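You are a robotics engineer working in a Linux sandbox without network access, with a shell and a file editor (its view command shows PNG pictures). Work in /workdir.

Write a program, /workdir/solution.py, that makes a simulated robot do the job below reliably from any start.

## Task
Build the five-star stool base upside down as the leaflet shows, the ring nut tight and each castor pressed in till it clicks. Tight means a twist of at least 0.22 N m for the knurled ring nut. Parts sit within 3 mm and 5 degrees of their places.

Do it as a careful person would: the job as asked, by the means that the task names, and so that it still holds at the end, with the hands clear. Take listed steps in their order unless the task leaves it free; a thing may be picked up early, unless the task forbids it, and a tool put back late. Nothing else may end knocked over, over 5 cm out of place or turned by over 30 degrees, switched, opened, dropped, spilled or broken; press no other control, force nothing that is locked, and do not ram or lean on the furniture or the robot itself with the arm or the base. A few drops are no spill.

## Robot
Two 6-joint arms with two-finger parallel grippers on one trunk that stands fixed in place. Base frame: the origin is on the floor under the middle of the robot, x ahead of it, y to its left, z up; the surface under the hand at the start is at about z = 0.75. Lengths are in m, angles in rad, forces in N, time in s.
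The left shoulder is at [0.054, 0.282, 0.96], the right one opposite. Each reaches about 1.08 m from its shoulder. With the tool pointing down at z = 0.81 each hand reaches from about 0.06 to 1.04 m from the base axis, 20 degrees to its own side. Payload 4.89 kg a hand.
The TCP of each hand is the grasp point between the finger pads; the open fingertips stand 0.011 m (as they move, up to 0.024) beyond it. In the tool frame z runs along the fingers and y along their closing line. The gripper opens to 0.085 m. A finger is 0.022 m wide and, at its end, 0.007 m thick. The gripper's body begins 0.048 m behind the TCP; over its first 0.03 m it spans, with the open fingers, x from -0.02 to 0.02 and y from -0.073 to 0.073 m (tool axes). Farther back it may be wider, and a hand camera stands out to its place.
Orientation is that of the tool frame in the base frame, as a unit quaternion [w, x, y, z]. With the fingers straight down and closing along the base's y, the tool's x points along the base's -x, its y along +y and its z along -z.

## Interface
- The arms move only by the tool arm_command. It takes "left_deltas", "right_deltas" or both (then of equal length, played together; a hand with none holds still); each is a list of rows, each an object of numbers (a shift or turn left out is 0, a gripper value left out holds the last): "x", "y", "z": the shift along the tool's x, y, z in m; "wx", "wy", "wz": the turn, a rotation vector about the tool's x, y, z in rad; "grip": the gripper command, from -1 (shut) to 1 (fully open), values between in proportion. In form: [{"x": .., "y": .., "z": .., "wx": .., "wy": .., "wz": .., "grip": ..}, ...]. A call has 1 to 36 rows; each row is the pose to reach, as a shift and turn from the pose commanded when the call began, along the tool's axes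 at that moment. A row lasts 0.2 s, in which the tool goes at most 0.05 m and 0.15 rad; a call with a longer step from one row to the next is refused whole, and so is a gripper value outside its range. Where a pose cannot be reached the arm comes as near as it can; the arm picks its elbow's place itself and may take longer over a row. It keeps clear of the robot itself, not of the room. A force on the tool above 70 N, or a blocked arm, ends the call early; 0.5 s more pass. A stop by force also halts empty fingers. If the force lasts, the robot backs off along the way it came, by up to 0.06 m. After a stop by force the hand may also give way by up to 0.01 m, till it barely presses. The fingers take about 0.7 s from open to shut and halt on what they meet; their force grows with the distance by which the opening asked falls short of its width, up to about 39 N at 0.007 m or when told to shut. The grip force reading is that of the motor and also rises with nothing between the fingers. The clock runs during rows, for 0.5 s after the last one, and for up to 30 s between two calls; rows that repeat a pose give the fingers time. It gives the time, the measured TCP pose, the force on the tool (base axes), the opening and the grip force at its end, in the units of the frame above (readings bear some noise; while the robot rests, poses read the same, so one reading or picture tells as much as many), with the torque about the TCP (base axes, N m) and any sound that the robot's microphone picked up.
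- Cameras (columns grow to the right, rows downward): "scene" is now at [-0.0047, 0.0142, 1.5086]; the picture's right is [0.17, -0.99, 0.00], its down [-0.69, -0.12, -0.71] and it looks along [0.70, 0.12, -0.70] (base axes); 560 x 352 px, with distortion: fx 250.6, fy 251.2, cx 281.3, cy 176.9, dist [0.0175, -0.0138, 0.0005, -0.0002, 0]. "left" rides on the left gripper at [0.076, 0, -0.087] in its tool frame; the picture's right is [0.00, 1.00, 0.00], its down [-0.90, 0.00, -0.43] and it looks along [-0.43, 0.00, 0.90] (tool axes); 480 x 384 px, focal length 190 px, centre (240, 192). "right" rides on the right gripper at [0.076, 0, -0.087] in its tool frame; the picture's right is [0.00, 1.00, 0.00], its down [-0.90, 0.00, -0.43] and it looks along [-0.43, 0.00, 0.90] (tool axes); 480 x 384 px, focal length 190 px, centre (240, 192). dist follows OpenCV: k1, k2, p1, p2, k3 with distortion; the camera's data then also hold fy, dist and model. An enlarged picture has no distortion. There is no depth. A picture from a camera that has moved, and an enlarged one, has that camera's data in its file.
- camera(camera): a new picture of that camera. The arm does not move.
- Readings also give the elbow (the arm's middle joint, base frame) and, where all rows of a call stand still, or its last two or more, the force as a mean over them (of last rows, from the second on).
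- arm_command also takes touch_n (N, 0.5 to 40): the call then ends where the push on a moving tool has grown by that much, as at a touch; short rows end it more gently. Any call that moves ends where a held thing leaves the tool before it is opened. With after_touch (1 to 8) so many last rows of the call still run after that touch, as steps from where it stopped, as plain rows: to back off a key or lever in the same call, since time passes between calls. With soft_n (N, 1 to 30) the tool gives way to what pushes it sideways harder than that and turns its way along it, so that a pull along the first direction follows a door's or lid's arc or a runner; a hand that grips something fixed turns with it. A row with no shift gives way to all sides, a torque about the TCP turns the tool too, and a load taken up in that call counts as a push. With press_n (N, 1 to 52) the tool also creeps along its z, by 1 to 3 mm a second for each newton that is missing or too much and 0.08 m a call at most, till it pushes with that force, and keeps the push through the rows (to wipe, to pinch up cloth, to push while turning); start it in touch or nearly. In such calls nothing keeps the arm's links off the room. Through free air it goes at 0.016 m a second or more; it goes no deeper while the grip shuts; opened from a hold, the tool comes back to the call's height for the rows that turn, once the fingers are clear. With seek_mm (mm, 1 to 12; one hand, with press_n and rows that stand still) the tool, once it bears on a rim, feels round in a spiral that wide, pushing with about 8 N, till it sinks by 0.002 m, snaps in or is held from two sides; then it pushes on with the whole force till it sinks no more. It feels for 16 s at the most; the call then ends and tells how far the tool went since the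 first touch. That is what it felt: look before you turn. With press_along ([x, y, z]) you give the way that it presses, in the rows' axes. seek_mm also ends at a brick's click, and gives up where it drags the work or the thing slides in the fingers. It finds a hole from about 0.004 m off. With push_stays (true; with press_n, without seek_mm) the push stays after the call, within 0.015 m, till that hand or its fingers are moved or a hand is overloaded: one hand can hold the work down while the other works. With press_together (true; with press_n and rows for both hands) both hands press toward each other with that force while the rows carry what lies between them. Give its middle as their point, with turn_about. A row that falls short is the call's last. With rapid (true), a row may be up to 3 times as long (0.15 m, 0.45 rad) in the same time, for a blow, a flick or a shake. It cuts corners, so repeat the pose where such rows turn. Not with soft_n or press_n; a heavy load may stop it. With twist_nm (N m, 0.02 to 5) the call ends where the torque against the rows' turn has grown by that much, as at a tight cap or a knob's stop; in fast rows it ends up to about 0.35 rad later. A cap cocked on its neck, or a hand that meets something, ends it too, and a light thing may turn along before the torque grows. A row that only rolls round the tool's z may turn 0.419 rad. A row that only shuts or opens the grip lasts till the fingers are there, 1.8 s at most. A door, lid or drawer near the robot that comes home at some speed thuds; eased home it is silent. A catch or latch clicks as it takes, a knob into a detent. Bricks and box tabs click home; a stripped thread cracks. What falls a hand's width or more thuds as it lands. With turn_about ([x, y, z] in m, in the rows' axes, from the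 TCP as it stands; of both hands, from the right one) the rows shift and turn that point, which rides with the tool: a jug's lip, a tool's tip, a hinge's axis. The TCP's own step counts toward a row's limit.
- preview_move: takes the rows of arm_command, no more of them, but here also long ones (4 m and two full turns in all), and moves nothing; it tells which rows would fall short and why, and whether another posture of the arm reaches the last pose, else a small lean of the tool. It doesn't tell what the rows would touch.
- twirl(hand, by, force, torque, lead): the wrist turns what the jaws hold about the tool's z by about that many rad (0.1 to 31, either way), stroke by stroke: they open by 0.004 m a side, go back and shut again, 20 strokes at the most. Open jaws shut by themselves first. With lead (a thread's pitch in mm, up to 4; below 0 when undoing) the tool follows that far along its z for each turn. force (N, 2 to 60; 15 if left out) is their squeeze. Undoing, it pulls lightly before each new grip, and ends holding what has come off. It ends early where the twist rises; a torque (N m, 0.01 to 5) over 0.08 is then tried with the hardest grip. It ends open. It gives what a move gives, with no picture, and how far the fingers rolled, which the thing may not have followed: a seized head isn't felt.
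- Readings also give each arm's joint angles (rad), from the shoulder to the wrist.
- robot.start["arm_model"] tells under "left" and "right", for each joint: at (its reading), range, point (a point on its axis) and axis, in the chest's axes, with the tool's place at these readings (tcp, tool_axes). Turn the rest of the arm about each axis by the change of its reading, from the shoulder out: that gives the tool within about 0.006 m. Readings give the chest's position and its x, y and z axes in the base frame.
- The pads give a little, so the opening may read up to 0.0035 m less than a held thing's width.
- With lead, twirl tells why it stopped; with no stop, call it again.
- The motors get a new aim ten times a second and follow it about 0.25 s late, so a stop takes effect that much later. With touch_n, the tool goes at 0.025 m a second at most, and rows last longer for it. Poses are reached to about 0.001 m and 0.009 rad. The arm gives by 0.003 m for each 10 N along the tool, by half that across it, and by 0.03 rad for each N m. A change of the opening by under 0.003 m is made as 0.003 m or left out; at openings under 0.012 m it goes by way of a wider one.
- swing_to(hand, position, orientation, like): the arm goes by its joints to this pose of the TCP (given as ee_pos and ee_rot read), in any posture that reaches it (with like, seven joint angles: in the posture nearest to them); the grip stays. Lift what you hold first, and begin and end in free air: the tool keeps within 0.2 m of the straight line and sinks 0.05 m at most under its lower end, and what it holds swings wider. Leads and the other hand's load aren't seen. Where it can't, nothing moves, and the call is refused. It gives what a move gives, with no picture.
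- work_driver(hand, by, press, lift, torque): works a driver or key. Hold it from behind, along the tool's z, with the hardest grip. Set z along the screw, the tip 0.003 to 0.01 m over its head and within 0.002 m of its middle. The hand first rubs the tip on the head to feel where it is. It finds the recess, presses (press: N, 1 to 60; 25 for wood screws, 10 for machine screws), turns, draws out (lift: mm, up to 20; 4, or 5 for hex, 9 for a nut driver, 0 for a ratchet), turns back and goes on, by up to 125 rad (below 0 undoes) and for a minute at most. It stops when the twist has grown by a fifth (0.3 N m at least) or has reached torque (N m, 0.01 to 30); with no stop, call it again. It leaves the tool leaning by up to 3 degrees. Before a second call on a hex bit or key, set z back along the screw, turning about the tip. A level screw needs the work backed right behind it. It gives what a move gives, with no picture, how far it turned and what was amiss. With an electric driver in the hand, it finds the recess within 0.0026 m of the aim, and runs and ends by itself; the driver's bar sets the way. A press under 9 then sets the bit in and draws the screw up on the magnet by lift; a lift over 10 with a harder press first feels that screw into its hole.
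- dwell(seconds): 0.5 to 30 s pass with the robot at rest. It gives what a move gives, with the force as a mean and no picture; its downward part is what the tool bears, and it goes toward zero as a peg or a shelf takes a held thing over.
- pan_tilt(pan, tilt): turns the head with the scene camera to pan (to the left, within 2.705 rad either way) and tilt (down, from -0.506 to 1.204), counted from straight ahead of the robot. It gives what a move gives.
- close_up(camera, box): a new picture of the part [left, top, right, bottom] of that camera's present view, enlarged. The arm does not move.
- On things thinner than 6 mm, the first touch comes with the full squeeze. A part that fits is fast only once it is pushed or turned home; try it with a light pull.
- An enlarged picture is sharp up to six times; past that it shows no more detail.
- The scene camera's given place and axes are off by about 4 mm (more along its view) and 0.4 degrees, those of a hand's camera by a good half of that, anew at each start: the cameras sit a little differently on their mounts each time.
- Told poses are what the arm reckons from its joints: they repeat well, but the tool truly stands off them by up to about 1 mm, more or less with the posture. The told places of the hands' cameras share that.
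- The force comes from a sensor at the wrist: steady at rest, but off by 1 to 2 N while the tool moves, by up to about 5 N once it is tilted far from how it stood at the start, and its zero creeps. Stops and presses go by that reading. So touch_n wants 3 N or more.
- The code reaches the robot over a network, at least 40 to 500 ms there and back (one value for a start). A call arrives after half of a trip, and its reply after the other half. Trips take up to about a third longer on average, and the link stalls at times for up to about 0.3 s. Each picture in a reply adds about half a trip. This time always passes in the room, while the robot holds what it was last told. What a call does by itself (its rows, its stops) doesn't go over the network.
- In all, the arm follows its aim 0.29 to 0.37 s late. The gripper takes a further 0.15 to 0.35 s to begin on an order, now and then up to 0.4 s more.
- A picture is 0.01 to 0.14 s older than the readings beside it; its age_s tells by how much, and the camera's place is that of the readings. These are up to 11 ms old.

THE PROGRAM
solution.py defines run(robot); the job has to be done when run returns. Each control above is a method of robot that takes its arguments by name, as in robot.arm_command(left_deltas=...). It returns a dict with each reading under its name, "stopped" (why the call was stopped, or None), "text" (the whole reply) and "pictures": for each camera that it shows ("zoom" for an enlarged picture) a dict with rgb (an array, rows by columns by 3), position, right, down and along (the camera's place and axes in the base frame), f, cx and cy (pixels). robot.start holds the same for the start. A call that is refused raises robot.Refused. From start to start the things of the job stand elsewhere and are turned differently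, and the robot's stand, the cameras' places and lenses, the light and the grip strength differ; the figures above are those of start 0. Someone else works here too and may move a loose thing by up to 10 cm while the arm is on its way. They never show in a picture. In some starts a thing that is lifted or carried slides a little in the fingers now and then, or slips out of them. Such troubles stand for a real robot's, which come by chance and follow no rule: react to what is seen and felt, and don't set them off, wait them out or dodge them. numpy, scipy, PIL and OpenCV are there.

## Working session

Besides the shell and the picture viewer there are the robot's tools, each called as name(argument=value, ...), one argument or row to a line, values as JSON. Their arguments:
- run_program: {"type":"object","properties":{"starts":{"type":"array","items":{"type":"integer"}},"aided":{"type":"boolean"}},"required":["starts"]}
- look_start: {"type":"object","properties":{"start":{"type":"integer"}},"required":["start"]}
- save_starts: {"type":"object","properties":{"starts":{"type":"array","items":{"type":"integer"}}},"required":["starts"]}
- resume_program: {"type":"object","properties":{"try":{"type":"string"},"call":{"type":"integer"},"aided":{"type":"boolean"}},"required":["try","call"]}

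Start 0 reads:
clock: 0.0
left_ee_pos: [0.677, 0.2566, 1.0321]
left_ee_rot: [0.0, 0.001, 1.0, 0.0]
left_contact_force: [0.0, 0.0, 0.0]
left_wrist_torque: [0.0, 0.0, 0.0]
left_finger_gap: 0.0852
left_grasp_force: 0.0
left_joint angles: [0.047, 0.339, 0.0, 1.454, 1.792, 1.571, 0.045]
left_elbow: [0.201, 0.4061, 1.3607]
right_ee_pos: [0.7124, -0.2813, 1.0164]
right_ee_rot: [0.0, 0.001, 1.0, 0.0]
right_contact_force: [0.0, 0.0, 0.0]
right_wrist_torque: [0.0, 0.0, 0.0]
right_finger_gap: 0.0852
right_grasp_force: 0.1
right_joint angles: [0.007, 0.417, 0.0, 1.386, 1.803, 1.571, 0.009]
right_elbow: [0.2321, -0.4121, 1.3491]
chest position: [0.0, -0.0001, 0.9599]
chest axes: [[1.0, -0.0004, 0.0], [0.0004, 1.0, 0.0], [0.0, 0.0, 1.0]]
head pan, tilt: [0.173, 0.78]
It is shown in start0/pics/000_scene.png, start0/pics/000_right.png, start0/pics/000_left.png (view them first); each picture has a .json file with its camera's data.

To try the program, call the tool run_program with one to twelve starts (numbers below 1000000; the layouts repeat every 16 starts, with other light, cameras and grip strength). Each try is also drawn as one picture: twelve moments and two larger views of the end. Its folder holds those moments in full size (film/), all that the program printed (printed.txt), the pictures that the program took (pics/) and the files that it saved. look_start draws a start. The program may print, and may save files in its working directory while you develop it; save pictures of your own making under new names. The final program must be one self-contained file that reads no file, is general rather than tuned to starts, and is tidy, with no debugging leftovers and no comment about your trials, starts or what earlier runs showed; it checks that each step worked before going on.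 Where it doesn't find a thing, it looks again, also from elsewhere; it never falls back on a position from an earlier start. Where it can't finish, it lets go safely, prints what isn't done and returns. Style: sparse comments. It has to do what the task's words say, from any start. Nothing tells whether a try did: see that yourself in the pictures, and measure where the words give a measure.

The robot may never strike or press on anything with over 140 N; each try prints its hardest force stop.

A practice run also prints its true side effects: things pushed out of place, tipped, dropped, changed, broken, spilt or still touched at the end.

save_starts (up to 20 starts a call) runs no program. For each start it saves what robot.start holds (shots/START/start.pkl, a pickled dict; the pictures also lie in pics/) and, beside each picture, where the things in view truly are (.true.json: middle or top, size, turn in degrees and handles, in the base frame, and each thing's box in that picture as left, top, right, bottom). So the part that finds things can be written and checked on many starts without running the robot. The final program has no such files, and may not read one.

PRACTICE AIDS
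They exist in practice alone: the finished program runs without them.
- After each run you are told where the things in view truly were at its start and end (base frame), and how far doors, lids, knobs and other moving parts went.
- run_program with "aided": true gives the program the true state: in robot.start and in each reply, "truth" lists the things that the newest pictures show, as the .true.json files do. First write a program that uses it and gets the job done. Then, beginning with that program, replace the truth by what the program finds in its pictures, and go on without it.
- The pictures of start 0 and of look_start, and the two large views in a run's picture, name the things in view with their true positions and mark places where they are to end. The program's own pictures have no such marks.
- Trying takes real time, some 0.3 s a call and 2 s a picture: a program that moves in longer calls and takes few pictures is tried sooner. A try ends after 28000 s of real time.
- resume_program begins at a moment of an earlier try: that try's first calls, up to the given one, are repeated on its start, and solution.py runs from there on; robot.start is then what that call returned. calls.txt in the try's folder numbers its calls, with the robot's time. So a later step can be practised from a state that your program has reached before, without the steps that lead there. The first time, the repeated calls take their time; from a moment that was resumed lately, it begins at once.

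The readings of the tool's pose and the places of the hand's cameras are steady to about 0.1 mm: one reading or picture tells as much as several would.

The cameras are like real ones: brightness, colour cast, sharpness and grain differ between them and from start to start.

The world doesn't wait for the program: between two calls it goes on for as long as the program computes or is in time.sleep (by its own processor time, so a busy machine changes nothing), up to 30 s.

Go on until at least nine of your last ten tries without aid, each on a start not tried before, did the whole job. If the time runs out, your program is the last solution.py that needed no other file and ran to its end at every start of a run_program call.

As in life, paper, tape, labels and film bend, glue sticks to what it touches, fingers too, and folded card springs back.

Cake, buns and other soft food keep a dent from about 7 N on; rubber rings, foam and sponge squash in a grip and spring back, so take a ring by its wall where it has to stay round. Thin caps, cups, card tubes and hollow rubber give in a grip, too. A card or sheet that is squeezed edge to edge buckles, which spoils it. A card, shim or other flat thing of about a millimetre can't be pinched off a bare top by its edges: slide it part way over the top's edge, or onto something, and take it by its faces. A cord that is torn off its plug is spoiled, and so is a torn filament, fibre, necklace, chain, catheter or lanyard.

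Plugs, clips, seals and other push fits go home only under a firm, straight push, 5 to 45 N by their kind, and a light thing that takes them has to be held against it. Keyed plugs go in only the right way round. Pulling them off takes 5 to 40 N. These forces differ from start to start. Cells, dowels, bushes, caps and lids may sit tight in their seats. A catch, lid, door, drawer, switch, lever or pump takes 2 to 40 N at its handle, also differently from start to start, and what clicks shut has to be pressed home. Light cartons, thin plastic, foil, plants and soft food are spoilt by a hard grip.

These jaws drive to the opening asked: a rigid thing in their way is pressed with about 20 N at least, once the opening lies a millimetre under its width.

```bash
cd /workdir; ls -laR . | head -50; cat start0/pics/*.json; nproc; free -g; python3 -c "import numpy, scipy, cv2, PIL; print(numpy.__version__, scipy.__version__, cv2.__version__, PIL.__version__)"
```

```text
.:
total 16
drwxr-xr-x  4 agent agent 4096 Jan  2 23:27 .
drwxr-xr-x 22 root  root  4096 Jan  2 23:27 ..
drwxr-xr-x  2 agent agent 4096 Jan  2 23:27 pics
drwxr-xr-x  3 agent agent 4096 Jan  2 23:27 start0

./pics:
total 8
drwxr-xr-x 2 agent agent 4096 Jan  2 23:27 .
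drwxr-xr-x 4 agent agent 4096 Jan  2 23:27 ..

./start0:
total 12
drwxr-xr-x 3 agent agent 4096 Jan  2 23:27 .
drwxr-xr-x 4 agent agent 4096 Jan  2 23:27 ..
drwxr-xr-x 2 agent agent 4096 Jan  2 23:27 pics

./start0/pics:
total 888
drwxr-xr-x 2 agent agent   4096 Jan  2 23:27 .
drwxr-xr-x 3 agent agent   4096 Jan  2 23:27 ..
-rw-r--r-- 1 agent agent    192 Jan  1  1970 000_left.json
-rw-r--r-- 1 agent agent 297708 Jan  1  1970 000_left.png
-rw-r--r-- 1 agent agent    197 Jan  1  1970 000_right.json
-rw-r--r-- 1 agent agent 263074 Jan  1  1970 000_right.png
-rw-r--r-- 1 agent agent    278 Jan  1  1970 000_scene.json
-rw-r--r-- 1 agent agent 320138 Jan  1  1970 000_scene.png
{"position": [0.6016, 0.2558, 1.1191], "right": [-0.0008, 1.0, 0.0018], "down": [0.9029, -0.0001, 0.43], "along": [0.43, 0.0019, -0.9029], "f": 190.2, "cx": 240.0, "cy": 192.0, "age_s": 0.026}{"position": [0.6359, -0.2793, 1.1042], "right": [-0.0007, 1.0, 0.0016], "down": [0.9028, -0.0001, 0.4302], "along": [0.4302, 0.0017, -0.9028], "f": 190.2, "cx": 240.0, "cy": 192.0, "age_s": 0.025}{"position": [-0.0047, 0.0142, 1.5086], "right": [0.1709, -0.9853, 0.0], "down": [-0.6925, -0.1201, -0.7114], "along": [0.7009, 0.1216, -0.7028], "f": 250.6, "cx": 281.3, "cy": 176.9, "fy": 251.2, "dist": [0.0175, -0.0138, 0.0005, -0.0002, 0], "model": "radial", "age_s": 0.049}2
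               total        used        free      shared  buff/cache   available
Mem:               3           0           3           0           0           3
Swap:              0           0           0
2.3.5 1.16.1 4.12.0 12.3.0
```

View /workdir/start0/pics/000_scene.png

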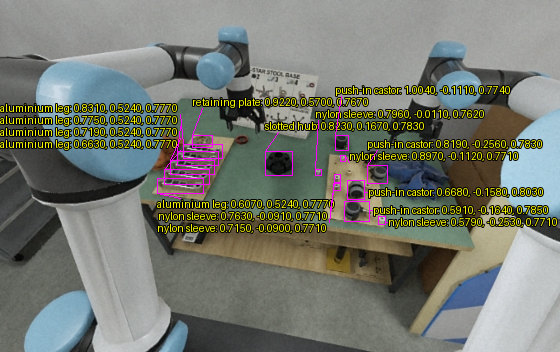

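View /workdir/start0/pics/000_right.png

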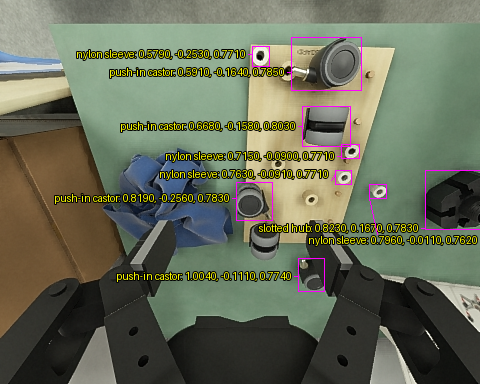

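View /workdir/start0/pics/000_left.png

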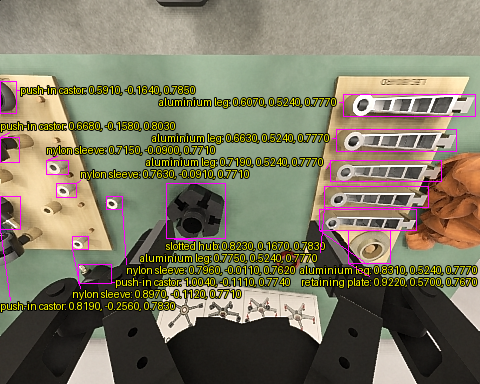

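save_starts(
  starts=[0,1,2,3,4,5,6,7,8,9,10,11,12,13,14,15],
)

```text
shots/0: start.pkl, pics/000_scene.true.json, pics/000_right.true.json, pics/000_left.true.json
shots/1: start.pkl, pics/000_scene.true.json, pics/000_right.true.json, pics/000_left.true.json
shots/2: start.pkl, pics/000_scene.true.json, pics/000_right.true.json, pics/000_left.true.json
shots/3: start.pkl, pics/000_scene.true.json, pics/000_right.true.json, pics/000_left.true.json
shots/4: start.pkl, pics/000_scene.true.json, pics/000_right.true.json, pics/000_left.true.json
shots/5: start.pkl, pics/000_scene.true.json, pics/000_right.true.json, pics/000_left.true.json
shots/6: start.pkl, pics/000_scene.true.json, pics/000_right.true.json, pics/000_left.true.json
shots/7: start.pkl, pics/000_scene.true.json, pics/000_right.true.json, pics/000_left.true.json
shots/8: start.pkl, pics/000_scene.true.json, pics/000_right.true.json, pics/000_left.true.json
shots/9: start.pkl, pics/000_scene.true.json, pics/000_right.true.json, pics/000_left.true.json
shots/10: start.pkl, pics/000_scene.true.json, pics/000_right.true.json, pics/000_left.true.json
shots/11: start.pkl, pics/000_scene.true.json, pics/000_right.true.json, pics/000_left.true.json
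shots/12: start.pkl, pics/000_scene.true.json, pics/000_right.true.json, pics/000_left.true.json
shots/13: start.pkl, pics/000_scene.true.json, pics/000_right.true.json, pics/000_left.true.json
shots/14: start.pkl, pics/000_scene.true.json, pics/000_right.true.json, pics/000_left.true.json
shots/15: start.pkl, pics/000_scene.true.json, pics/000_right.true.json, pics/000_left.true.json
```

```bash
cd /workdir; ls shots/0 shots/0/pics; cat shots/0/pics/*scene*.true.json; python3 -c "
import pickle
d=pickle.load(open('shots/0/start.pkl','rb'))
for k,v in d.items():
    if k!='pictures': print(k,v)
for k,v in d['pictures'].items():
    print(k,{a:b for a,b in v.items() if a!='rgb'})
"
```

```text
shots/0:
pics
start.pkl

shots/0/pics:
000_left.json
000_left.png
000_left.true.json
000_right.json
000_right.png
000_right.true.json
000_scene.json
000_scene.png
000_scene.true.json
{"time_s": 0.0, "things": [{"name": "slotted hub", "centre": [0.823, 0.167, 0.783], "size": [0.12, 0.114, 0.066], "yaw": -49.0, "tilt": 0, "foot_top_z": [0.75, 0.816], "box": [265, 151, 292, 175]}, {"name": "aluminium leg", "centre": [0.607, 0.524, 0.777], "size": [0.182, 0.032, 0.036], "yaw": -90.0, "tilt": 0, "foot_top_z": [0.759, 0.795], "box": [157, 178, 203, 193]}, {"name": "nylon sleeve", "centre": [0.579, -0.253, 0.771], "size": [0.023, 0.023, 0.024], "yaw": -141.0, "tilt": 0, "foot_top_z": [0.759, 0.782], "box": [378, 216, 385, 224]}, {"name": "aluminium leg", "centre": [0.663, 0.524, 0.777], "size": [0.182, 0.032, 0.036], "yaw": -90.0, "tilt": 0, "foot_top_z": [0.759, 0.795], "box": [164, 169, 209, 184]}, {"name": "nylon sleeve", "centre": [0.763, -0.091, 0.771], "size": [0.023, 0.023, 0.024], "yaw": -55.0, "tilt": 0, "foot_top_z": [0.759, 0.782], "box": [334, 174, 340, 182]}, {"name": "aluminium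 leg", "centre": [0.719, 0.524, 0.777], "size": [0.182, 0.032, 0.036], "yaw": -90.0, "tilt": 0, "foot_top_z": [0.759, 0.795], "box": [170, 160, 214, 174]}, {"name": "nylon sleeve", "centre": [0.715, -0.09, 0.771], "size": [0.023, 0.023, 0.024], "yaw": -56.0, "tilt": 0, "foot_top_z": [0.759, 0.782], "box": [333, 183, 340, 190]}, {"name": "aluminium leg", "centre": [0.775, 0.524, 0.777], "size": [0.182, 0.032, 0.036], "yaw": -90.0, "tilt": 0, "foot_top_z": [0.759, 0.795], "box": [177, 151, 218, 165]}, {"name": "nylon sleeve", "centre": [0.796, -0.011, 0.762], "size": [0.023, 0.023, 0.024], "yaw": 110.0, "tilt": 0, "foot_top_z": [0.75, 0.773], "box": [315, 169, 321, 175]}, {"name": "aluminium leg", "centre": [0.831, 0.524, 0.777], "size": [0.182, 0.032, 0.036], "yaw": -90.0, "tilt": 0, "foot_top_z": [0.759, 0.795], "box": [183, 144, 222, 158]}, {"name": "nylon sleeve", "centre": [0.897, -0.112, 0.771], "size": [0.023, 0.023, 0.024], "yaw": -69.0, "tilt": 0, "foot_top_z": [0.759, 0.782], "box": [340, 155, 345, 161]}, {"name": "retaining plate", "centre": [0.922, 0.57, 0.767], "size": [0.098, 0.098, 0.016], "yaw": -90.0, "tilt": 0, "foot_top_z": [0.759, 0.775], "box": [192, 135, 212, 147]}, {"name": "push-in castor", "centre": [0.591, -0.164, 0.785], "size": [0.058, 0.049, 0.083], "yaw": 168.0, "tilt": 92, "foot_top_z": [0.759, 0.811], "box": [344, 201, 369, 221]}, {"name": "push-in castor", "centre": [0.668, -0.158, 0.803], "size": [0.058, 0.049, 0.083], "yaw": -91.0, "tilt": 3, "foot_top_z": [0.76, 0.846], "box": [347, 180, 364, 199]}, {"name": "push-in castor", "centre": [0.819, -0.256, 0.783], "size": [0.058, 0.049, 0.083], "yaw": -62.0, "tilt": 90, "foot_top_z": [0.759, 0.808], "box": [367, 165, 387, 183]}, {"name": "push-in castor", "centre": [1.004, -0.111, 0.774], "size":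 [0.058, 0.049, 0.083], "yaw": 104.0, "tilt": 90, "foot_top_z": [0.75, 0.799], "box": [335, 135, 348, 150]}]}stopped None
text clock: 0.0
left_ee_pos: [0.677, 0.2566, 1.0321]
left_ee_rot: [0.0, 0.001, 1.0, 0.0]
left_contact_force: [0.0, 0.0, 0.0]
left_wrist_torque: [0.0, 0.0, 0.0]
left_finger_gap: 0.0852
left_grasp_force: 0.0
left_joint angles: [0.047, 0.339, 0.0, 1.454, 1.792, 1.571, 0.045]
left_elbow: [0.201, 0.4061, 1.3607]
right_ee_pos: [0.7124, -0.2813, 1.0164]
right_ee_rot: [0.0, 0.001, 1.0, 0.0]
right_contact_force: [0.0, 0.0, 0.0]
right_wrist_torque: [0.0, 0.0, 0.0]
right_finger_gap: 0.0852
right_grasp_force: 0.1
right_joint angles: [0.007, 0.417, 0.0, 1.386, 1.803, 1.571, 0.009]
right_elbow: [0.2321, -0.4121, 1.3491]
chest position: [0.0, -0.0001, 0.9599]
chest axes: [[1.0, -0.0004, 0.0], [0.0004, 1.0, 0.0], [0.0, 0.0, 1.0]]
head pan, tilt: [0.173, 0.78]
clock 0.0
left_ee_pos [0.677, 0.2566, 1.0321]
left_ee_rot [0.0, 0.001, 1.0, 0.0]
left_contact_force [0.0, 0.0, 0.0]
left_wrist_torque [0.0, 0.0, 0.0]
left_finger_gap 0.0852
left_grasp_force 0.0
left_joint angles [0.047, 0.339, 0.0, 1.454, 1.792, 1.571, 0.045]
left_elbow [0.201, 0.4061, 1.3607]
right_ee_pos [0.7124, -0.2813, 1.0164]
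right_ee_rot [0.0, 0.001, 1.0, 0.0]
right_contact_force [0.0, 0.0, 0.0]
right_wrist_torque [0.0, 0.0, 0.0]
right_finger_gap 0.0852
right_grasp_force 0.1
right_joint angles [0.007, 0.417, 0.0, 1.386, 1.803, 1.571, 0.009]
right_elbow [0.2321, -0.4121, 1.3491]
chest position [0.0, -0.0001, 0.9599]
chest axes [[1.0, -0.0004, 0.0], [0.0004, 1.0, 0.0], [0.0, 0.0, 1.0]]
head pan, tilt [0.173, 0.78]
arm_model {'left': {'at': [0.04677, 0.33947, 0.0, 1.45368, 1.79298, 1.57045, 0.04625], 'range': [[-2.96706, 2.96706], [-1.65806, 1.95477], [0.0, 0.0], [0.03491, 2.86234], [-1.15192, 4.76475], [-2.96706, 2.96706], [-3.05433, 3.05433]], 'point': [[0.06, 0.42, 0.0], [0.0536, 0.2821, 0.0], [0.0536, 0.2821, 0.0], [0.201, 0.4064, 0.4008], [0.583, 0.3885, 0.3143], [0.577, 0.2617, 0.3143], [0.6769, 0.257, 0.2143]], 'axis': [[0.0, 0.0, -1.0], [0.0467, 0.9989, 0.0], [0.0, 0.0, 0.0], [0.0467, 0.9989, 0.0], [-0.0467, -0.9989, 0.0], [0.9989, -0.0467, -0.0001], [0.0002, 0.0003, 1.0]], 'slides': [False, False, False, False, False, False, False], 'tcp': [0.6769, 0.2569, 0.0722], 'tool_axes': [[-1.0, 0.0005, 0.0002], [0.0005, 1.0, -0.0003], [-0.0002, -0.0003, -1.0]]}, 'right': {'at': [0.00768, 0.41661, 0.0, 1.38614, 1.80293, 1.57115, 0.00838], 'range': [[-2.96706, 2.96706], [-1.65806, 1.95477], [0.0, 0.0], [0.03491, 2.86234], [-1.15192, 4.76475], [-2.96706, 2.96706], [-3.05433, 3.05433]], 'point': [[0.06, -0.42, 0.0], [0.0589, -0.282, 0.0], [0.0589, -0.282, 0.0], [0.2319, -0.4117, 0.3886], [0.6134, -0.4087, 0.2985], [0.6125, -0.2817, 0.2985], [0.7125, -0.281, 0.1985]], 'axis': [[0.0, 0.0, 1.0], [-0.0077, 1.0, 0.0], [0.0, 0.0, 0.0], [-0.0077, 1.0, 0.0], [0.0077, -1.0, 0.0], [-1.0, -0.0077, -0.0002], [0.0002, -0.0003, -1.0]], 'slides': [False, False, False, False, False, False, False], 'tcp': [0.7125,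 -0.281, 0.0565], 'tool_axes': [[-1.0, 0.0006, -0.0002], [0.0006, 1.0, -0.0003], [0.0002, -0.0003, -1.0]]}}
scene {'position': array([-0.0047,  0.0142,  1.5086]), 'right': array([ 0.1709, -0.9853,  0.    ]), 'down': array([-0.6925, -0.1201, -0.7114]), 'along': array([ 0.7009,  0.1216, -0.7028]), 'f': 250.6, 'cx': 281.3, 'cy': 176.9, 'fy': 251.2, 'dist': array([ 0.0175, -0.0138,  0.0005, -0.0002,  0.    ]), 'model': 'radial', 'age_s': 0.049}
right {'position': array([ 0.6359, -0.2793,  1.1042]), 'right': array([-7.0e-04,  1.0e+00,  1.6e-03]), 'down': array([ 9.028e-01, -1.000e-04,  4.302e-01]), 'along': array([ 0.4302,  0.0017, -0.9028]), 'f': 190.2, 'cx': 240.0, 'cy': 192.0, 'age_s': 0.025}
left {'position': array([0.6016, 0.2558, 1.1191]), 'right': array([-8.0e-04,  1.0e+00,  1.8e-03]), 'down': array([ 9.029e-01, -1.000e-04,  4.300e-01]), 'along': array([ 0.43  ,  0.0019, -0.9029]), 'f': 190.2, 'cx': 240.0, 'cy': 192.0, 'age_s': 0.026}
```

```bash
cd /workdir; cat > tools_truth.py <<'E'
import json,sys,pickle
def things(s):
    out=[]
    for c in ['scene','left','right']:
        for t in json.load(open(f'shots/{s}/pics/000_{c}.true.json'))['things']:
            if not any(o['name']==t['name'] and o['centre']==t['centre'] for o in out): out.append(t)
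    return out
if __name__=='__main__':
  for s in map(int,sys.argv[1:]):
    d=pickle.load(open(f'shots/{s}/start.pkl','rb'))
    print('---',s,d['left_ee_pos'],d['right_ee_pos'],d['chest position'],d['head pan, tilt'])
    for t in sorted(things(s),key=lambda t:t['name']):
        print(t['name'],t['centre'],t['yaw'],t['tilt'],t['foot_top_z'], t['size'] if t['name'] not in('aluminium leg','nylon sleeve','push-in castor') or s<0 else '', {k:v for k,v in t.items() if k not in('name','centre','size','yaw','tilt','foot_top_z','box')} or '')
E
python3 tools_truth.py 0 1 2 3
python3 -c "
from tools_truth import *
for s in range(16):
    print(s,sorted({(t['name'],tuple(t['size'])) for t in things(s)}))
"
python3 -c "
import pickle,numpy as np
from PIL import Image
ims=[pickle.load(open(f'shots/{s}/start.pkl','rb'))['pictures']['scene']['rgb'] for s in range(16)]
for k in range(2):
    Image.fromarray(np.vstack([np.hstack(ims[k*8+i*2:k*8+i*2+2]) for i in range(4)])).save(f'pics/scenes{k}.png')
"
```

```text
--- 0 [0.677, 0.2566, 1.0321] [0.7124, -0.2813, 1.0164] [0.0, -0.0001, 0.9599] [0.173, 0.78]
aluminium leg [0.607, 0.524, 0.777] -90.0 0 [0.759, 0.795]  
aluminium leg [0.663, 0.524, 0.777] -90.0 0 [0.759, 0.795]  
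aluminium leg [0.719, 0.524, 0.777] -90.0 0 [0.759, 0.795]  
aluminium leg [0.775, 0.524, 0.777] -90.0 0 [0.759, 0.795]  
aluminium leg [0.831, 0.524, 0.777] -90.0 0 [0.759, 0.795]  
nylon sleeve [0.579, -0.253, 0.771] -141.0 0 [0.759, 0.782]  
nylon sleeve [0.763, -0.091, 0.771] -55.0 0 [0.759, 0.782]  
nylon sleeve [0.715, -0.09, 0.771] -56.0 0 [0.759, 0.782]  
nylon sleeve [0.796, -0.011, 0.762] 110.0 0 [0.75, 0.773]  
nylon sleeve [0.897, -0.112, 0.771] -69.0 0 [0.759, 0.782]  
push-in castor [0.591, -0.164, 0.785] 168.0 92 [0.759, 0.811]  
push-in castor [0.668, -0.158, 0.803] -91.0 3 [0.76, 0.846]  
push-in castor [0.819, -0.256, 0.783] -62.0 90 [0.759, 0.808]  
push-in castor [1.004, -0.111, 0.774] 104.0 90 [0.75, 0.799]  
retaining plate [0.922, 0.57, 0.767] -90.0 0 [0.759, 0.775] [0.098, 0.098, 0.016] 
slotted hub [0.823, 0.167, 0.783] -49.0 0 [0.75, 0.816] [0.12, 0.114, 0.066] 
--- 1 [0.5812, 0.2289, 1.1051] [0.6957, -0.3042, 1.0396] [0.0001, -0.0001, 0.9599] [0.262, 0.803]
aluminium leg [0.626, 0.58, 0.777] -93.0 0 [0.759, 0.795]  
aluminium leg [0.682, 0.577, 0.777] -93.0 0 [0.759, 0.795]  
aluminium leg [0.738, 0.574, 0.777] -93.0 0 [0.759, 0.795]  
aluminium leg [0.794, 0.57, 0.777] -93.0 0 [0.759, 0.795]  
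aluminium leg [0.849, 0.567, 0.777] -93.0 0 [0.759, 0.795]  
nylon sleeve [0.565, -0.012, 0.762] 71.0 0 [0.75, 0.773]  
nylon sleeve [0.778, -0.046, 0.771] 5.0 0 [0.759, 0.782]  
nylon sleeve [0.655, -0.113, 0.771] -121.0 0 [0.759, 0.782]  
nylon sleeve [0.986, -0.011, 0.762] 156.0 0 [0.75, 0.773]  
nylon sleeve [0.849, -0.034, 0.771] -93.0 0 [0.759, 0.782]  
push-in castor [0.616, -0.193, 0.783] 24.0 90 [0.759, 0.808]  
push-in castor [0.591, -0.107, 0.783] -160.0 90 [0.759, 0.808]  
push-in castor [0.77, -0.205, 0.784] -29.0 92 [0.758, 0.811]  
push-in castor [0.82, -0.113, 0.803] -90.0 3 [0.76, 0.846]  
retaining plate [0.943, 0.607, 0.767] -93.0 0 [0.759, 0.775] [0.098, 0.098, 0.016] 
slotted hub [0.809, 0.273, 0.783] -174.0 0 [0.75, 0.816] [0.12, 0.114, 0.066] 
--- 2 [0.6395, 0.2007, 1.0668] [0.6871, -0.4075, 1.07] [0.0001, -0.0001, 0.96] [0.138, 0.78]
aluminium leg [0.607, 0.474, 0.777] -90.0 0 [0.759, 0.795]  
aluminium leg [0.663, 0.474, 0.777] -90.0 0 [0.759, 0.795]  
aluminium leg [0.719, 0.474, 0.777] -90.0 0 [0.759, 0.795]  
aluminium leg [0.775, 0.474, 0.777] -90.0 0 [0.759, 0.795]  
aluminium leg [0.831, 0.474, 0.777] -90.0 0 [0.759, 0.795]  
nylon sleeve [0.77, -0.122, 0.771] -25.0 0 [0.759, 0.782]  
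nylon sleeve [0.608, -0.181, 0.771] 158.0 0 [0.759, 0.782]  
nylon sleeve [0.738, -0.186, 0.771] 117.0 0 [0.759, 0.782]  
nylon sleeve [0.982, -0.142, 0.762] 117.0 0 [0.75, 0.773]  
nylon sleeve [0.805, -0.021, 0.762] -22.0 0 [0.75, 0.773]  
push-in castor [0.628, -0.287, 0.783] -26.0 69 [0.741, 0.824]  
push-in castor [0.636, -0.112, 0.783] 69.0 90 [0.759, 0.808]  
push-in castor [0.718, -0.267, 0.784] 172.0 72 [0.743, 0.824]  
push-in castor [0.82, -0.213, 0.803] -90.0 3 [0.76, 0.846]  
retaining plate [0.922, 0.52, 0.767] -90.0 0 [0.759, 0.775] [0.098, 0.098, 0.016] 
slotted hub [0.727, 0.112, 0.783] -71.0 0 [0.75, 0.816] [0.12, 0.114, 0.066] 
--- 3 [0.5666, 0.1772, 1.0396] [0.625, -0.2322, 1.1069] [0.0001, 0.0, 0.96] [0.234, 0.799]
aluminium leg [0.607, 0.574, 0.777] -90.0 0 [0.759, 0.795]  
aluminium leg [0.663, 0.574, 0.777] -90.0 0 [0.759, 0.795]  
aluminium leg [0.719, 0.574, 0.777] -90.0 0 [0.759, 0.795]  
aluminium leg [0.775, 0.574, 0.777] -90.0 0 [0.759, 0.795]  
aluminium leg [0.831, 0.574, 0.777] -90.0 0 [0.759, 0.795]  
nylon sleeve [0.683, -0.083, 0.772] 76.0 7 [0.758, 0.785]  
nylon sleeve [0.755, -0.104, 0.771] 113.0 0 [0.759, 0.782]  
nylon sleeve [0.683, -0.129, 0.771] -125.0 0 [0.759, 0.782]  
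nylon sleeve [0.797, -0.049, 0.771] -14.0 0 [0.759, 0.782]  
nylon sleeve [0.918, -0.07, 0.771] 61.0 0 [0.759, 0.782]  
push-in castor [0.599, -0.202, 0.783] 0.0 90 [0.759, 0.808]  
push-in castor [0.618, -0.112, 0.783] 12.0 90 [0.759, 0.808]  
push-in castor [0.702, -0.189, 0.783] 85.0 90 [0.759, 0.808]  
push-in castor [0.847, -0.108, 0.783] 69.0 90 [0.759, 0.808]  
retaining plate [0.922, 0.62, 0.767] -90.0 0 [0.759, 0.775] [0.098, 0.098, 0.016] 
slotted hub [0.78, 0.237, 0.783] -13.0 0 [0.75, 0.816] [0.12, 0.114, 0.066] 
0 [('aluminium leg', (0.182, 0.032, 0.036)), ('nylon sleeve', (0.023, 0.023, 0.024)), ('push-in castor', (0.058, 0.049, 0.083)), ('retaining plate', (0.098, 0.098, 0.016)), ('slotted hub', (0.12, 0.114, 0.066))]
1 [('aluminium leg', (0.182, 0.032, 0.036)), ('nylon sleeve', (0.023, 0.023, 0.024)), ('push-in castor', (0.058, 0.049, 0.083)), ('retaining plate', (0.098, 0.098, 0.016)), ('slotted hub', (0.12, 0.114, 0.066))]
2 [('aluminium leg', (0.182, 0.032, 0.036)), ('nylon sleeve', (0.023, 0.023, 0.024)), ('push-in castor', (0.058, 0.049, 0.083)), ('retaining plate', (0.098, 0.098, 0.016)), ('slotted hub', (0.12, 0.114, 0.066))]
3 [('aluminium leg', (0.182, 0.032, 0.036)), ('nylon sleeve', (0.023, 0.023, 0.024)), ('push-in castor', (0.058, 0.049, 0.083)), ('retaining plate', (0.098, 0.098, 0.016)), ('slotted hub', (0.12, 0.114, 0.066))]
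4 [('aluminium leg', (0.182, 0.032, 0.036)), ('nylon sleeve', (0.023, 0.023, 0.024)), ('push-in castor', (0.058, 0.049, 0.083)), ('retaining plate', (0.098, 0.098, 0.016)), ('slotted hub', (0.12, 0.114, 0.066))]
5 [('aluminium leg', (0.182, 0.032, 0.036)), ('nylon sleeve', (0.023, 0.023, 0.024)), ('push-in castor', (0.058, 0.049, 0.083)), ('retaining plate', (0.098, 0.098, 0.016)), ('slotted hub', (0.12, 0.114, 0.066))]
6 [('aluminium leg', (0.182, 0.032, 0.036)), ('nylon sleeve', (0.023, 0.023, 0.024)), ('push-in castor', (0.058, 0.049, 0.083)), ('retaining plate', (0.098, 0.098, 0.016)), ('slotted hub', (0.12, 0.114, 0.066))]
7 [('aluminium leg', (0.182, 0.032, 0.036)), ('nylon sleeve', (0.023, 0.023, 0.024)), ('push-in castor', (0.058, 0.049, 0.083)), ('retaining plate', (0.098, 0.098, 0.016)), ('slotted hub', (0.12, 0.114, 0.066))]
8 [('aluminium leg', (0.182, 0.032, 0.036)), ('nylon sleeve', (0.023, 0.023, 0.024)), ('push-in castor', (0.058, 0.049, 0.083)), ('retaining plate', (0.098, 0.098, 0.016)), ('slotted hub', (0.12, 0.114, 0.066))]
9 [('aluminium leg', (0.182, 0.032, 0.036)), ('nylon sleeve', (0.023, 0.023, 0.024)), ('push-in castor', (0.058, 0.049, 0.083)), ('retaining plate', (0.098, 0.098, 0.016)), ('slotted hub', (0.12, 0.114, 0.066))]
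10 [('aluminium leg', (0.182, 0.032, 0.036)), ('nylon sleeve', (0.023, 0.023, 0.024)), ('push-in castor', (0.058, 0.049, 0.083)), ('retaining plate', (0.098, 0.098, 0.016)), ('slotted hub', (0.12, 0.114, 0.066))]
11 [('aluminium leg', (0.182, 0.032, 0.036)), ('nylon sleeve', (0.023, 0.023, 0.024)), ('push-in castor', (0.058, 0.049, 0.083)), ('retaining plate', (0.098, 0.098, 0.016)), ('slotted hub', (0.12, 0.114, 0.066))]
12 [('aluminium leg', (0.182, 0.032, 0.036)), ('nylon sleeve', (0.023, 0.023, 0.024)), ('push-in castor', (0.058, 0.049, 0.083)), ('retaining plate', (0.098, 0.098, 0.016)), ('slotted hub', (0.12, 0.114, 0.066))]
13 [('aluminium leg', (0.182, 0.032, 0.036)), ('nylon sleeve', (0.023, 0.023, 0.024)), ('push-in castor', (0.058, 0.049, 0.083)), ('retaining plate', (0.098, 0.098, 0.016)), ('slotted hub', (0.12, 0.114, 0.066))]
14 [('aluminium leg', (0.182, 0.032, 0.036)), ('nylon sleeve', (0.023, 0.023, 0.024)), ('push-in castor', (0.058, 0.049, 0.083)), ('retaining plate', (0.098, 0.098, 0.016)), ('slotted hub', (0.12, 0.114, 0.066))]
15 [('aluminium leg', (0.182, 0.032, 0.036)), ('nylon sleeve', (0.023, 0.023, 0.024)), ('push-in castor', (0.058, 0.049, 0.083)), ('retaining plate', (0.098, 0.098, 0.016)), ('slotted hub', (0.12, 0.114, 0.066))]
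```

View /workdir/pics/scenes0.png

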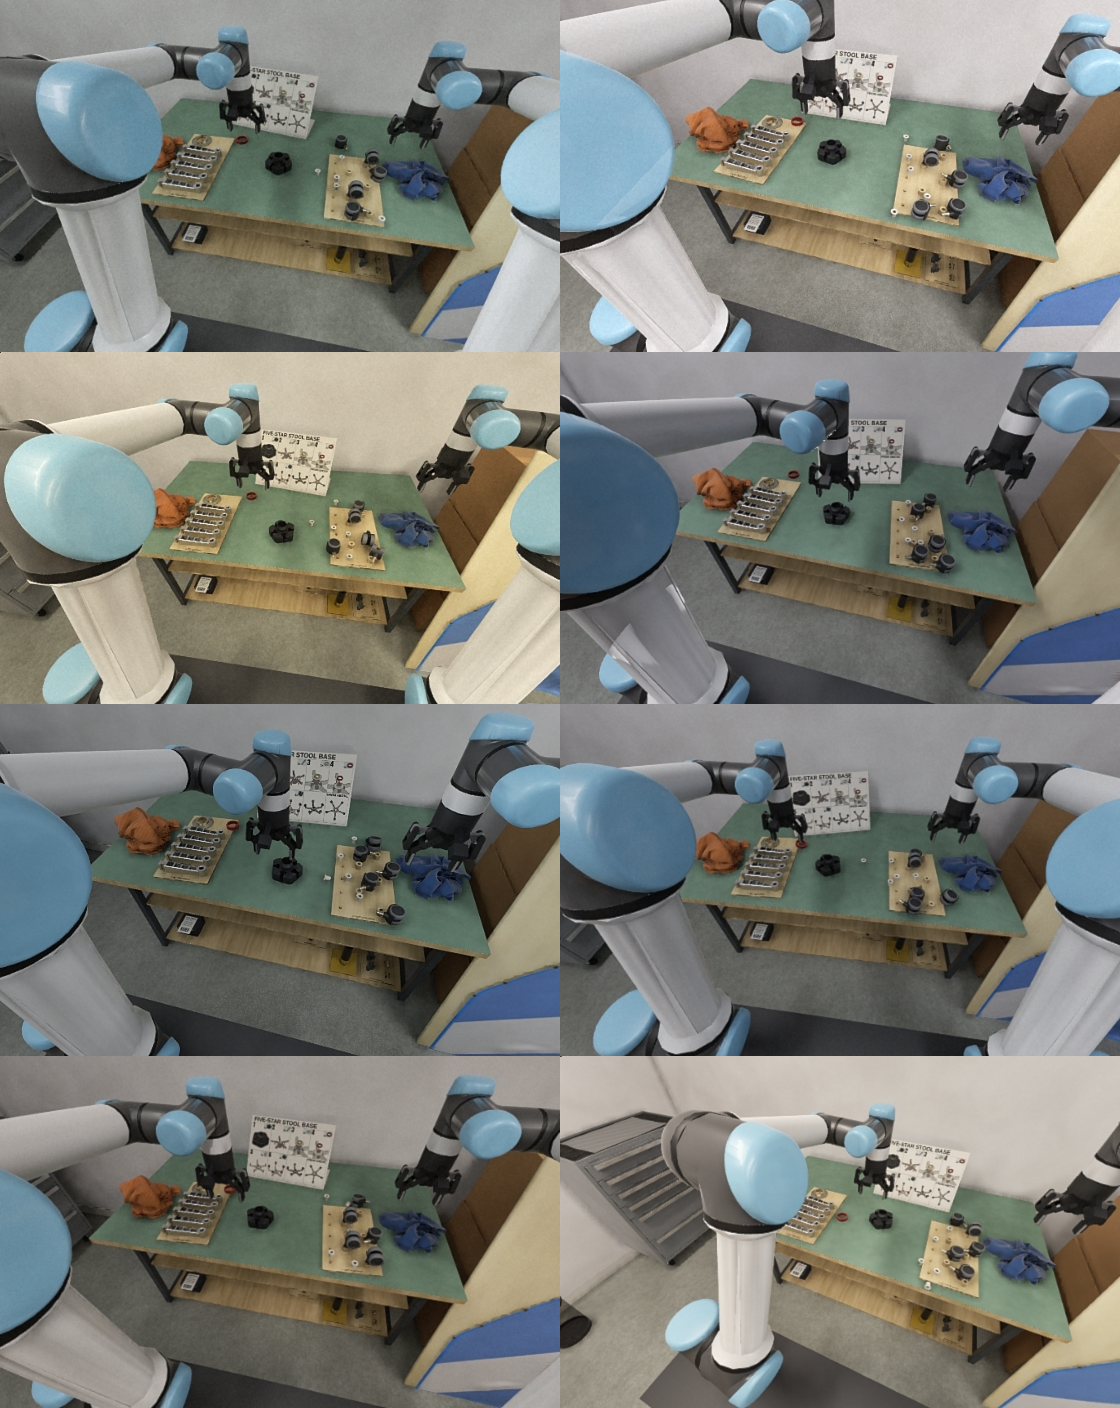

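```bash
cd /workdir; python3 tools_truth.py 4 5 6 7 8 9 10 11 12 13 14 15 | grep -v "aluminium"
cat > solution.py <<'E'
import numpy as np
from scipy.spatial.transform import Rotation as Rot
from PIL import Image
import json
def rotm(q): return Rot.from_quat([q[1],q[2],q[3],q[0]]).as_matrix()
def run(robot):
    st=robot.start
    print(json.dumps(st.get('truth')))
    r=robot.arm_command(left_deltas=[dict(x=0.01*i,y=0.02*i,z=-0.01*i) for i in range(1,16)])
    print(r['text'])
    r=robot.camera(camera='scene')
    print(json.dumps(r.get('truth')))
    for name,box in dict(leaf=[225,58,335,142],l1=[235,62,285,105],l2=[275,66,325,109],l3=[230,95,280,138],l4=[270,98,320,141],hub=[255,145,303,181],legs=[150,125,250,200],cast=[310,125,400,230],nut=[185,122,255,160]).items():
        r=robot.close_up(camera='scene',box=box)
        p=r['pictures']['zoom']
        print(name,p['rgb'].shape,{k:v for k,v in p.items() if k!='rgb'}, r.get('clock'))
        Image.fromarray(p['rgb']).save(name+'.png')
    print(r['text'])
E
```

```text
--- 4 [0.5364, 0.162, 1.0176] [0.5185, -0.2124, 1.0788] [0.0, -0.0001, 0.96] [0.234, 0.82]
nylon sleeve [0.647, -0.109, 0.771] -91.0 0 [0.759, 0.782]  
nylon sleeve [0.736, -0.064, 0.771] -96.0 0 [0.759, 0.782]  
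nylon sleeve [0.728, 0.01, 0.759] -175.0 80 [0.744, 0.775]  
nylon sleeve [0.976, -0.074, 0.762] 18.0 0 [0.75, 0.773]  
nylon sleeve [0.841, -0.027, 0.771] 49.0 0 [0.759, 0.782]  
push-in castor [0.595, -0.209, 0.783] -14.0 90 [0.759, 0.808]  
push-in castor [0.713, -0.13, 0.785] 36.0 92 [0.759, 0.811]  
push-in castor [0.795, -0.203, 0.783] -1.0 90 [0.759, 0.808]  
push-in castor [0.866, -0.117, 0.785] 175.0 92 [0.759, 0.81]  
retaining plate [0.943, 0.611, 0.767] -87.0 0 [0.759, 0.775] [0.098, 0.098, 0.016] 
slotted hub [0.722, 0.17, 0.783] 45.0 0 [0.75, 0.816] [0.12, 0.114, 0.066] 
--- 5 [0.6422, 0.2826, 1.0185] [0.6859, -0.2613, 1.0312] [-0.0, -0.0, 0.96] [0.127, 0.81]
nylon sleeve [0.762, -0.221, 0.771] -83.0 0 [0.759, 0.782]  
nylon sleeve [0.71, -0.11, 0.771] 2.0 0 [0.759, 0.782]  
nylon sleeve [0.746, -0.137, 0.771] -90.0 0 [0.759, 0.782]  
nylon sleeve [0.842, 0.013, 0.762] -88.0 0 [0.75, 0.773]  
nylon sleeve [0.848, -0.116, 0.771] -81.0 0 [0.759, 0.782]  
push-in castor [0.654, -0.222, 0.783] -131.0 90 [0.759, 0.808]  
push-in castor [0.595, -0.185, 0.783] -41.0 90 [0.759, 0.808]  
push-in castor [0.661, -0.349, 0.777] -130.0 81 [0.741, 0.813]  
push-in castor [0.82, -0.213, 0.803] -90.0 3 [0.76, 0.846]  
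retaining plate [0.933, 0.505, 0.767] -88.0 0 [0.759, 0.775] [0.098, 0.098, 0.016] 
slotted hub [0.797, 0.175, 0.783] -60.0 0 [0.75, 0.816] [0.12, 0.114, 0.066] 
--- 6 [0.5412, 0.288, 1.0568] [0.6238, -0.2514, 1.0667] [0.0002, -0.0002, 0.9599] [0.199, 0.794]
nylon sleeve [0.629, -0.051, 0.771] -111.0 0 [0.759, 0.782]  
nylon sleeve [0.594, -0.137, 0.771] -3.0 0 [0.759, 0.782]  
nylon sleeve [0.758, -0.118, 0.771] 51.0 0 [0.759, 0.782]  
nylon sleeve [0.983, -0.009, 0.762] 146.0 0 [0.75, 0.773]  
nylon sleeve [0.951, -0.109, 0.759] -151.0 80 [0.744, 0.775]  
push-in castor [0.607, -0.198, 0.803] -86.0 3 [0.76, 0.846]  
push-in castor [0.672, -0.121, 0.803] -86.0 3 [0.76, 0.846]  
push-in castor [0.738, -0.199, 0.783] 33.0 90 [0.759, 0.808]  
push-in castor [0.812, -0.111, 0.803] -86.0 3 [0.76, 0.846]  
retaining plate [0.938, 0.611, 0.767] -86.0 0 [0.759, 0.775] [0.098, 0.098, 0.016] 
slotted hub [0.774, 0.265, 0.783] 127.0 0 [0.75, 0.816] [0.12, 0.114, 0.066] 
--- 7 [0.6836, 0.199, 1.0189] [0.6423, -0.3376, 1.0904] [0.0, 0.0, 0.9602] [0.415, 0.792]
nylon sleeve [0.618, -0.113, 0.771] 58.0 0 [0.759, 0.782]  
nylon sleeve [0.552, -0.094, 0.759] -95.0 80 [0.744, 0.775]  
nylon sleeve [0.652, -0.049, 0.762] -91.0 0 [0.75, 0.773]  
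nylon sleeve [0.798, -0.088, 0.771] -45.0 0 [0.759, 0.782]  
nylon sleeve [0.894, -0.141, 0.771] 5.0 0 [0.759, 0.782]  
push-in castor [0.654, -0.202, 0.783] -27.0 90 [0.759, 0.808]  
push-in castor [0.741, -0.162, 0.783] -15.0 90 [0.759, 0.808]  
push-in castor [0.794, -0.24, 0.783] 7.0 90 [0.759, 0.808]  
push-in castor [0.968, -0.177, 0.774] 125.0 90 [0.75, 0.799]  
retaining plate [0.922, 0.57, 0.767] -90.0 0 [0.759, 0.775] [0.098, 0.098, 0.016] 
slotted hub [0.837, 0.177, 0.783] 84.0 0 [0.75, 0.816] [0.12, 0.114, 0.066] 
--- 8 [0.6285, 0.3671, 1.0266] [0.5231, -0.202, 1.0032] [-0.0002, -0.0002, 0.96] [0.258, 0.798]
nylon sleeve [0.554, 0.023, 0.76] -105.0 80 [0.742, 0.778]  
nylon sleeve [0.649, 0.052, 0.762] 20.0 0 [0.75, 0.773]  
nylon sleeve [0.722, 0.0, 0.771] -82.0 0 [0.759, 0.782]  
nylon sleeve [0.85, 0.099, 0.762] -14.0 0 [0.75, 0.773]  
nylon sleeve [0.89, 0.03, 0.771] 171.0 0 [0.759, 0.782]  
push-in castor [0.549, -0.072, 0.778] -11.0 88 [0.746, 0.81]  
push-in castor [0.639, -0.043, 0.783] 8.0 90 [0.759, 0.808]  
push-in castor [0.723, -0.139, 0.783] 25.0 90 [0.759, 0.808]  
push-in castor [0.819, -0.063, 0.803] -90.0 3 [0.76, 0.847]  
retaining plate [1.011, 0.683, 0.765] 100.0 9 [0.749, 0.782] [0.098, 0.098, 0.016] 
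slotted hub [0.76, 0.262, 0.783] 96.0 0 [0.75, 0.816] [0.12, 0.114, 0.066] 
--- 9 [0.5622, 0.2632, 1.0429] [0.532, -0.1765, 1.0317] [-0.0001, 0.0001, 0.9598] [0.311, 0.833]
nylon sleeve [0.568, -0.227, 0.762] 180.0 0 [0.75, 0.773]  
nylon sleeve [0.764, -0.092, 0.771] 123.0 0 [0.759, 0.782]  
nylon sleeve [0.707, -0.024, 0.771] -139.0 0 [0.759, 0.782]  
nylon sleeve [0.794, 0.103, 0.762] -21.0 0 [0.75, 0.773]  
nylon sleeve [0.821, -0.017, 0.771] 165.0 0 [0.759, 0.782]  
push-in castor [0.636, -0.188, 0.783] 55.0 90 [0.759, 0.808]  
push-in castor [0.712, -0.127, 0.783] -57.0 90 [0.759, 0.808]  
push-in castor [0.809, -0.202, 0.783] -67.0 90 [0.759, 0.808]  
push-in castor [0.82, -0.113, 0.803] -90.0 3 [0.76, 0.846]  
retaining plate [0.979, 0.609, 0.765] -75.0 9 [0.748, 0.783] [0.098, 0.098, 0.016] 
slotted hub [0.759, 0.28, 0.783] -71.0 0 [0.75, 0.816] [0.12, 0.114, 0.066] 
--- 10 [0.6247, 0.2166, 1.0553] [0.5653, -0.2514, 1.0527] [0.0001, 0.0002, 0.9601] [0.147, 0.822]
nylon sleeve [0.587, -0.039, 0.771] 32.0 0 [0.759, 0.782]  
nylon sleeve [0.684, -0.01, 0.771] -143.0 0 [0.759, 0.782]  
nylon sleeve [0.728, -0.112, 0.771] -81.0 0 [0.759, 0.782]  
nylon sleeve [0.838, 0.074, 0.762] 136.0 0 [0.75, 0.773]  
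nylon sleeve [0.859, -0.068, 0.771] 54.0 0 [0.759, 0.782]  
push-in castor [0.574, -0.241, 0.777] 131.0 68 [0.732, 0.822]  
push-in castor [0.618, -0.118, 0.783] 52.0 90 [0.759, 0.808]  
push-in castor [0.741, -0.199, 0.783] -7.0 90 [0.759, 0.808]  
push-in castor [1.001, -0.118, 0.774] 81.0 90 [0.75, 0.799]  
retaining plate [0.924, 0.607, 0.767] -88.0 0 [0.759, 0.775] [0.098, 0.098, 0.016] 
slotted hub [0.744, 0.226, 0.783] -132.0 0 [0.75, 0.816] [0.12, 0.114, 0.066] 
--- 11 [0.5408, 0.1473, 1.0157] [0.5253, -0.1959, 1.0472] [0.0001, 0.0, 0.9599] [0.169, 0.789]
nylon sleeve [0.585, -0.029, 0.771] 6.0 0 [0.759, 0.782]  
nylon sleeve [0.619, -0.145, 0.771] -136.0 0 [0.759, 0.782]  
nylon sleeve [0.736, -0.071, 0.771] 117.0 0 [0.759, 0.782]  
nylon sleeve [0.788, -0.054, 0.771] 113.0 0 [0.759, 0.782]  
nylon sleeve [0.952, 0.014, 0.762] -166.0 0 [0.75, 0.773]  
push-in castor [0.603, -0.237, 0.781] 59.0 96 [0.747, 0.815]  
push-in castor [0.68, -0.113, 0.803] -90.0 3 [0.76, 0.846]  
push-in castor [0.68, -0.185, 0.783] 88.0 90 [0.759, 0.808]  
push-in castor [0.82, -0.113, 0.803] -90.0 3 [0.76, 0.846]  
retaining plate [0.936, 0.616, 0.767] -91.0 0 [0.759, 0.775] [0.098, 0.098, 0.016] 
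slotted hub [0.744, 0.207, 0.783] 170.0 0 [0.75, 0.816] [0.12, 0.114, 0.066] 
--- 12 [0.5875, 0.1518, 1.0249] [0.6278, -0.3703, 1.0461] [0.0001, -0.0001, 0.96] [0.075, 0.787]
nylon sleeve [0.607, -0.183, 0.771] -74.0 0 [0.759, 0.782]  
nylon sleeve [0.773, -0.073, 0.76] 157.0 80 [0.743, 0.777]  
nylon sleeve [0.567, -0.106, 0.762] -33.0 0 [0.75, 0.773]  
nylon sleeve [0.988, -0.115, 0.762] -104.0 0 [0.75, 0.773]  
nylon sleeve [0.836, -0.118, 0.771] 50.0 0 [0.759, 0.782]  
push-in castor [0.565, -0.301, 0.782] -22.0 95 [0.747, 0.816]  
push-in castor [0.751, -0.213, 0.783] -169.0 90 [0.759, 0.808]  
push-in castor [0.754, -0.307, 0.783] 12.0 90 [0.759, 0.808]  
push-in castor [0.82, -0.213, 0.803] -90.0 3 [0.76, 0.846]  
retaining plate [0.922, 0.522, 0.767] -90.0 0 [0.759, 0.775] [0.098, 0.098, 0.016] 
slotted hub [0.79, 0.138, 0.783] -25.0 0 [0.75, 0.816] [0.12, 0.114, 0.066] 
--- 13 [0.5958, 0.2818, 1.1047] [0.522, -0.2043, 1.062] [0.0, -0.0, 0.9603] [0.195, 0.82]
nylon sleeve [0.552, -0.095, 0.76] 55.0 80 [0.742, 0.778]  
nylon sleeve [0.662, 0.012, 0.76] 148.0 80 [0.745, 0.775]  
nylon sleeve [0.615, -0.073, 0.771] 90.0 0 [0.759, 0.782]  
nylon sleeve [0.786, -0.045, 0.771] 60.0 0 [0.759, 0.782]  
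nylon sleeve [0.944, 0.013, 0.762] -159.0 0 [0.75, 0.773]  
push-in castor [0.562, -0.197, 0.78] 170.0 87 [0.746, 0.815]  
push-in castor [0.681, -0.14, 0.789] 71.0 108 [0.749, 0.83]  
push-in castor [0.664, -0.264, 0.774] 127.0 90 [0.75, 0.799]  
push-in castor [0.801, -0.151, 0.783] 159.0 90 [0.759, 0.808]  
retaining plate [0.94, 0.608, 0.767] -90.0 0 [0.759, 0.775] [0.098, 0.098, 0.016] 
slotted hub [0.73, 0.259, 0.783] -146.0 0 [0.75, 0.816] [0.12, 0.114, 0.066] 
--- 14 [0.6361, 0.3498, 1.1081] [0.543, -0.1399, 1.0744] [-0.0003, 0.0002, 0.96] [0.211, 0.764]
nylon sleeve [0.777, 0.021, 0.771] 62.0 0 [0.759, 0.782]  
nylon sleeve [0.705, 0.035, 0.771] 23.0 0 [0.759, 0.782]  
nylon sleeve [0.763, 0.082, 0.771] 11.0 0 [0.759, 0.782]  
nylon sleeve [0.865, 0.192, 0.762] -33.0 0 [0.75, 0.773]  
nylon sleeve [0.821, 0.123, 0.762] 151.0 0 [0.75, 0.773]  
push-in castor [0.613, -0.108, 0.783] 27.0 90 [0.759, 0.808]  
push-in castor [0.615, -0.017, 0.783] 30.0 90 [0.759, 0.808]  
push-in castor [0.75, -0.085, 0.803] -90.0 3 [0.76, 0.846]  
push-in castor [0.852, -0.025, 0.783] -81.0 90 [0.759, 0.808]  
retaining plate [0.927, 0.721, 0.767] -91.0 0 [0.759, 0.775] [0.098, 0.098, 0.016] 
slotted hub [0.835, 0.383, 0.783] 99.0 0 [0.75, 0.816] [0.12, 0.114, 0.066] 
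--- 15 [0.5479, 0.2772, 1.0211] [0.6939, -0.2633, 1.0187] [-0.0001, -0.0, 0.96] [0.225, 0.833]
nylon sleeve [0.646, 0.022, 0.759] 180.0 80 [0.744, 0.775]  
nylon sleeve [0.621, -0.122, 0.771] -1.0 0 [0.759, 0.782]  
nylon sleeve [0.595, -0.032, 0.771] -178.0 0 [0.759, 0.782]  
nylon sleeve [0.865, 0.067, 0.762] -16.0 0 [0.75, 0.773]  
nylon sleeve [0.907, 0.013, 0.762] -147.0 0 [0.75, 0.773]  
push-in castor [0.57, -0.202, 0.783] -135.0 100 [0.747, 0.82]  
push-in castor [0.716, -0.1, 0.783] 150.0 90 [0.759, 0.808]  
push-in castor [0.74, -0.199, 0.783] 55.0 90 [0.759, 0.808]  
push-in castor [0.876, -0.139, 0.783] -147.0 90 [0.759, 0.808]  
retaining plate [0.922, 0.62, 0.767] -90.0 0 [0.759, 0.775] [0.098, 0.098, 0.016] 
slotted hub [0.746, 0.217, 0.783] -163.0 0 [0.75, 0.816] [0.12, 0.114, 0.066] 
```

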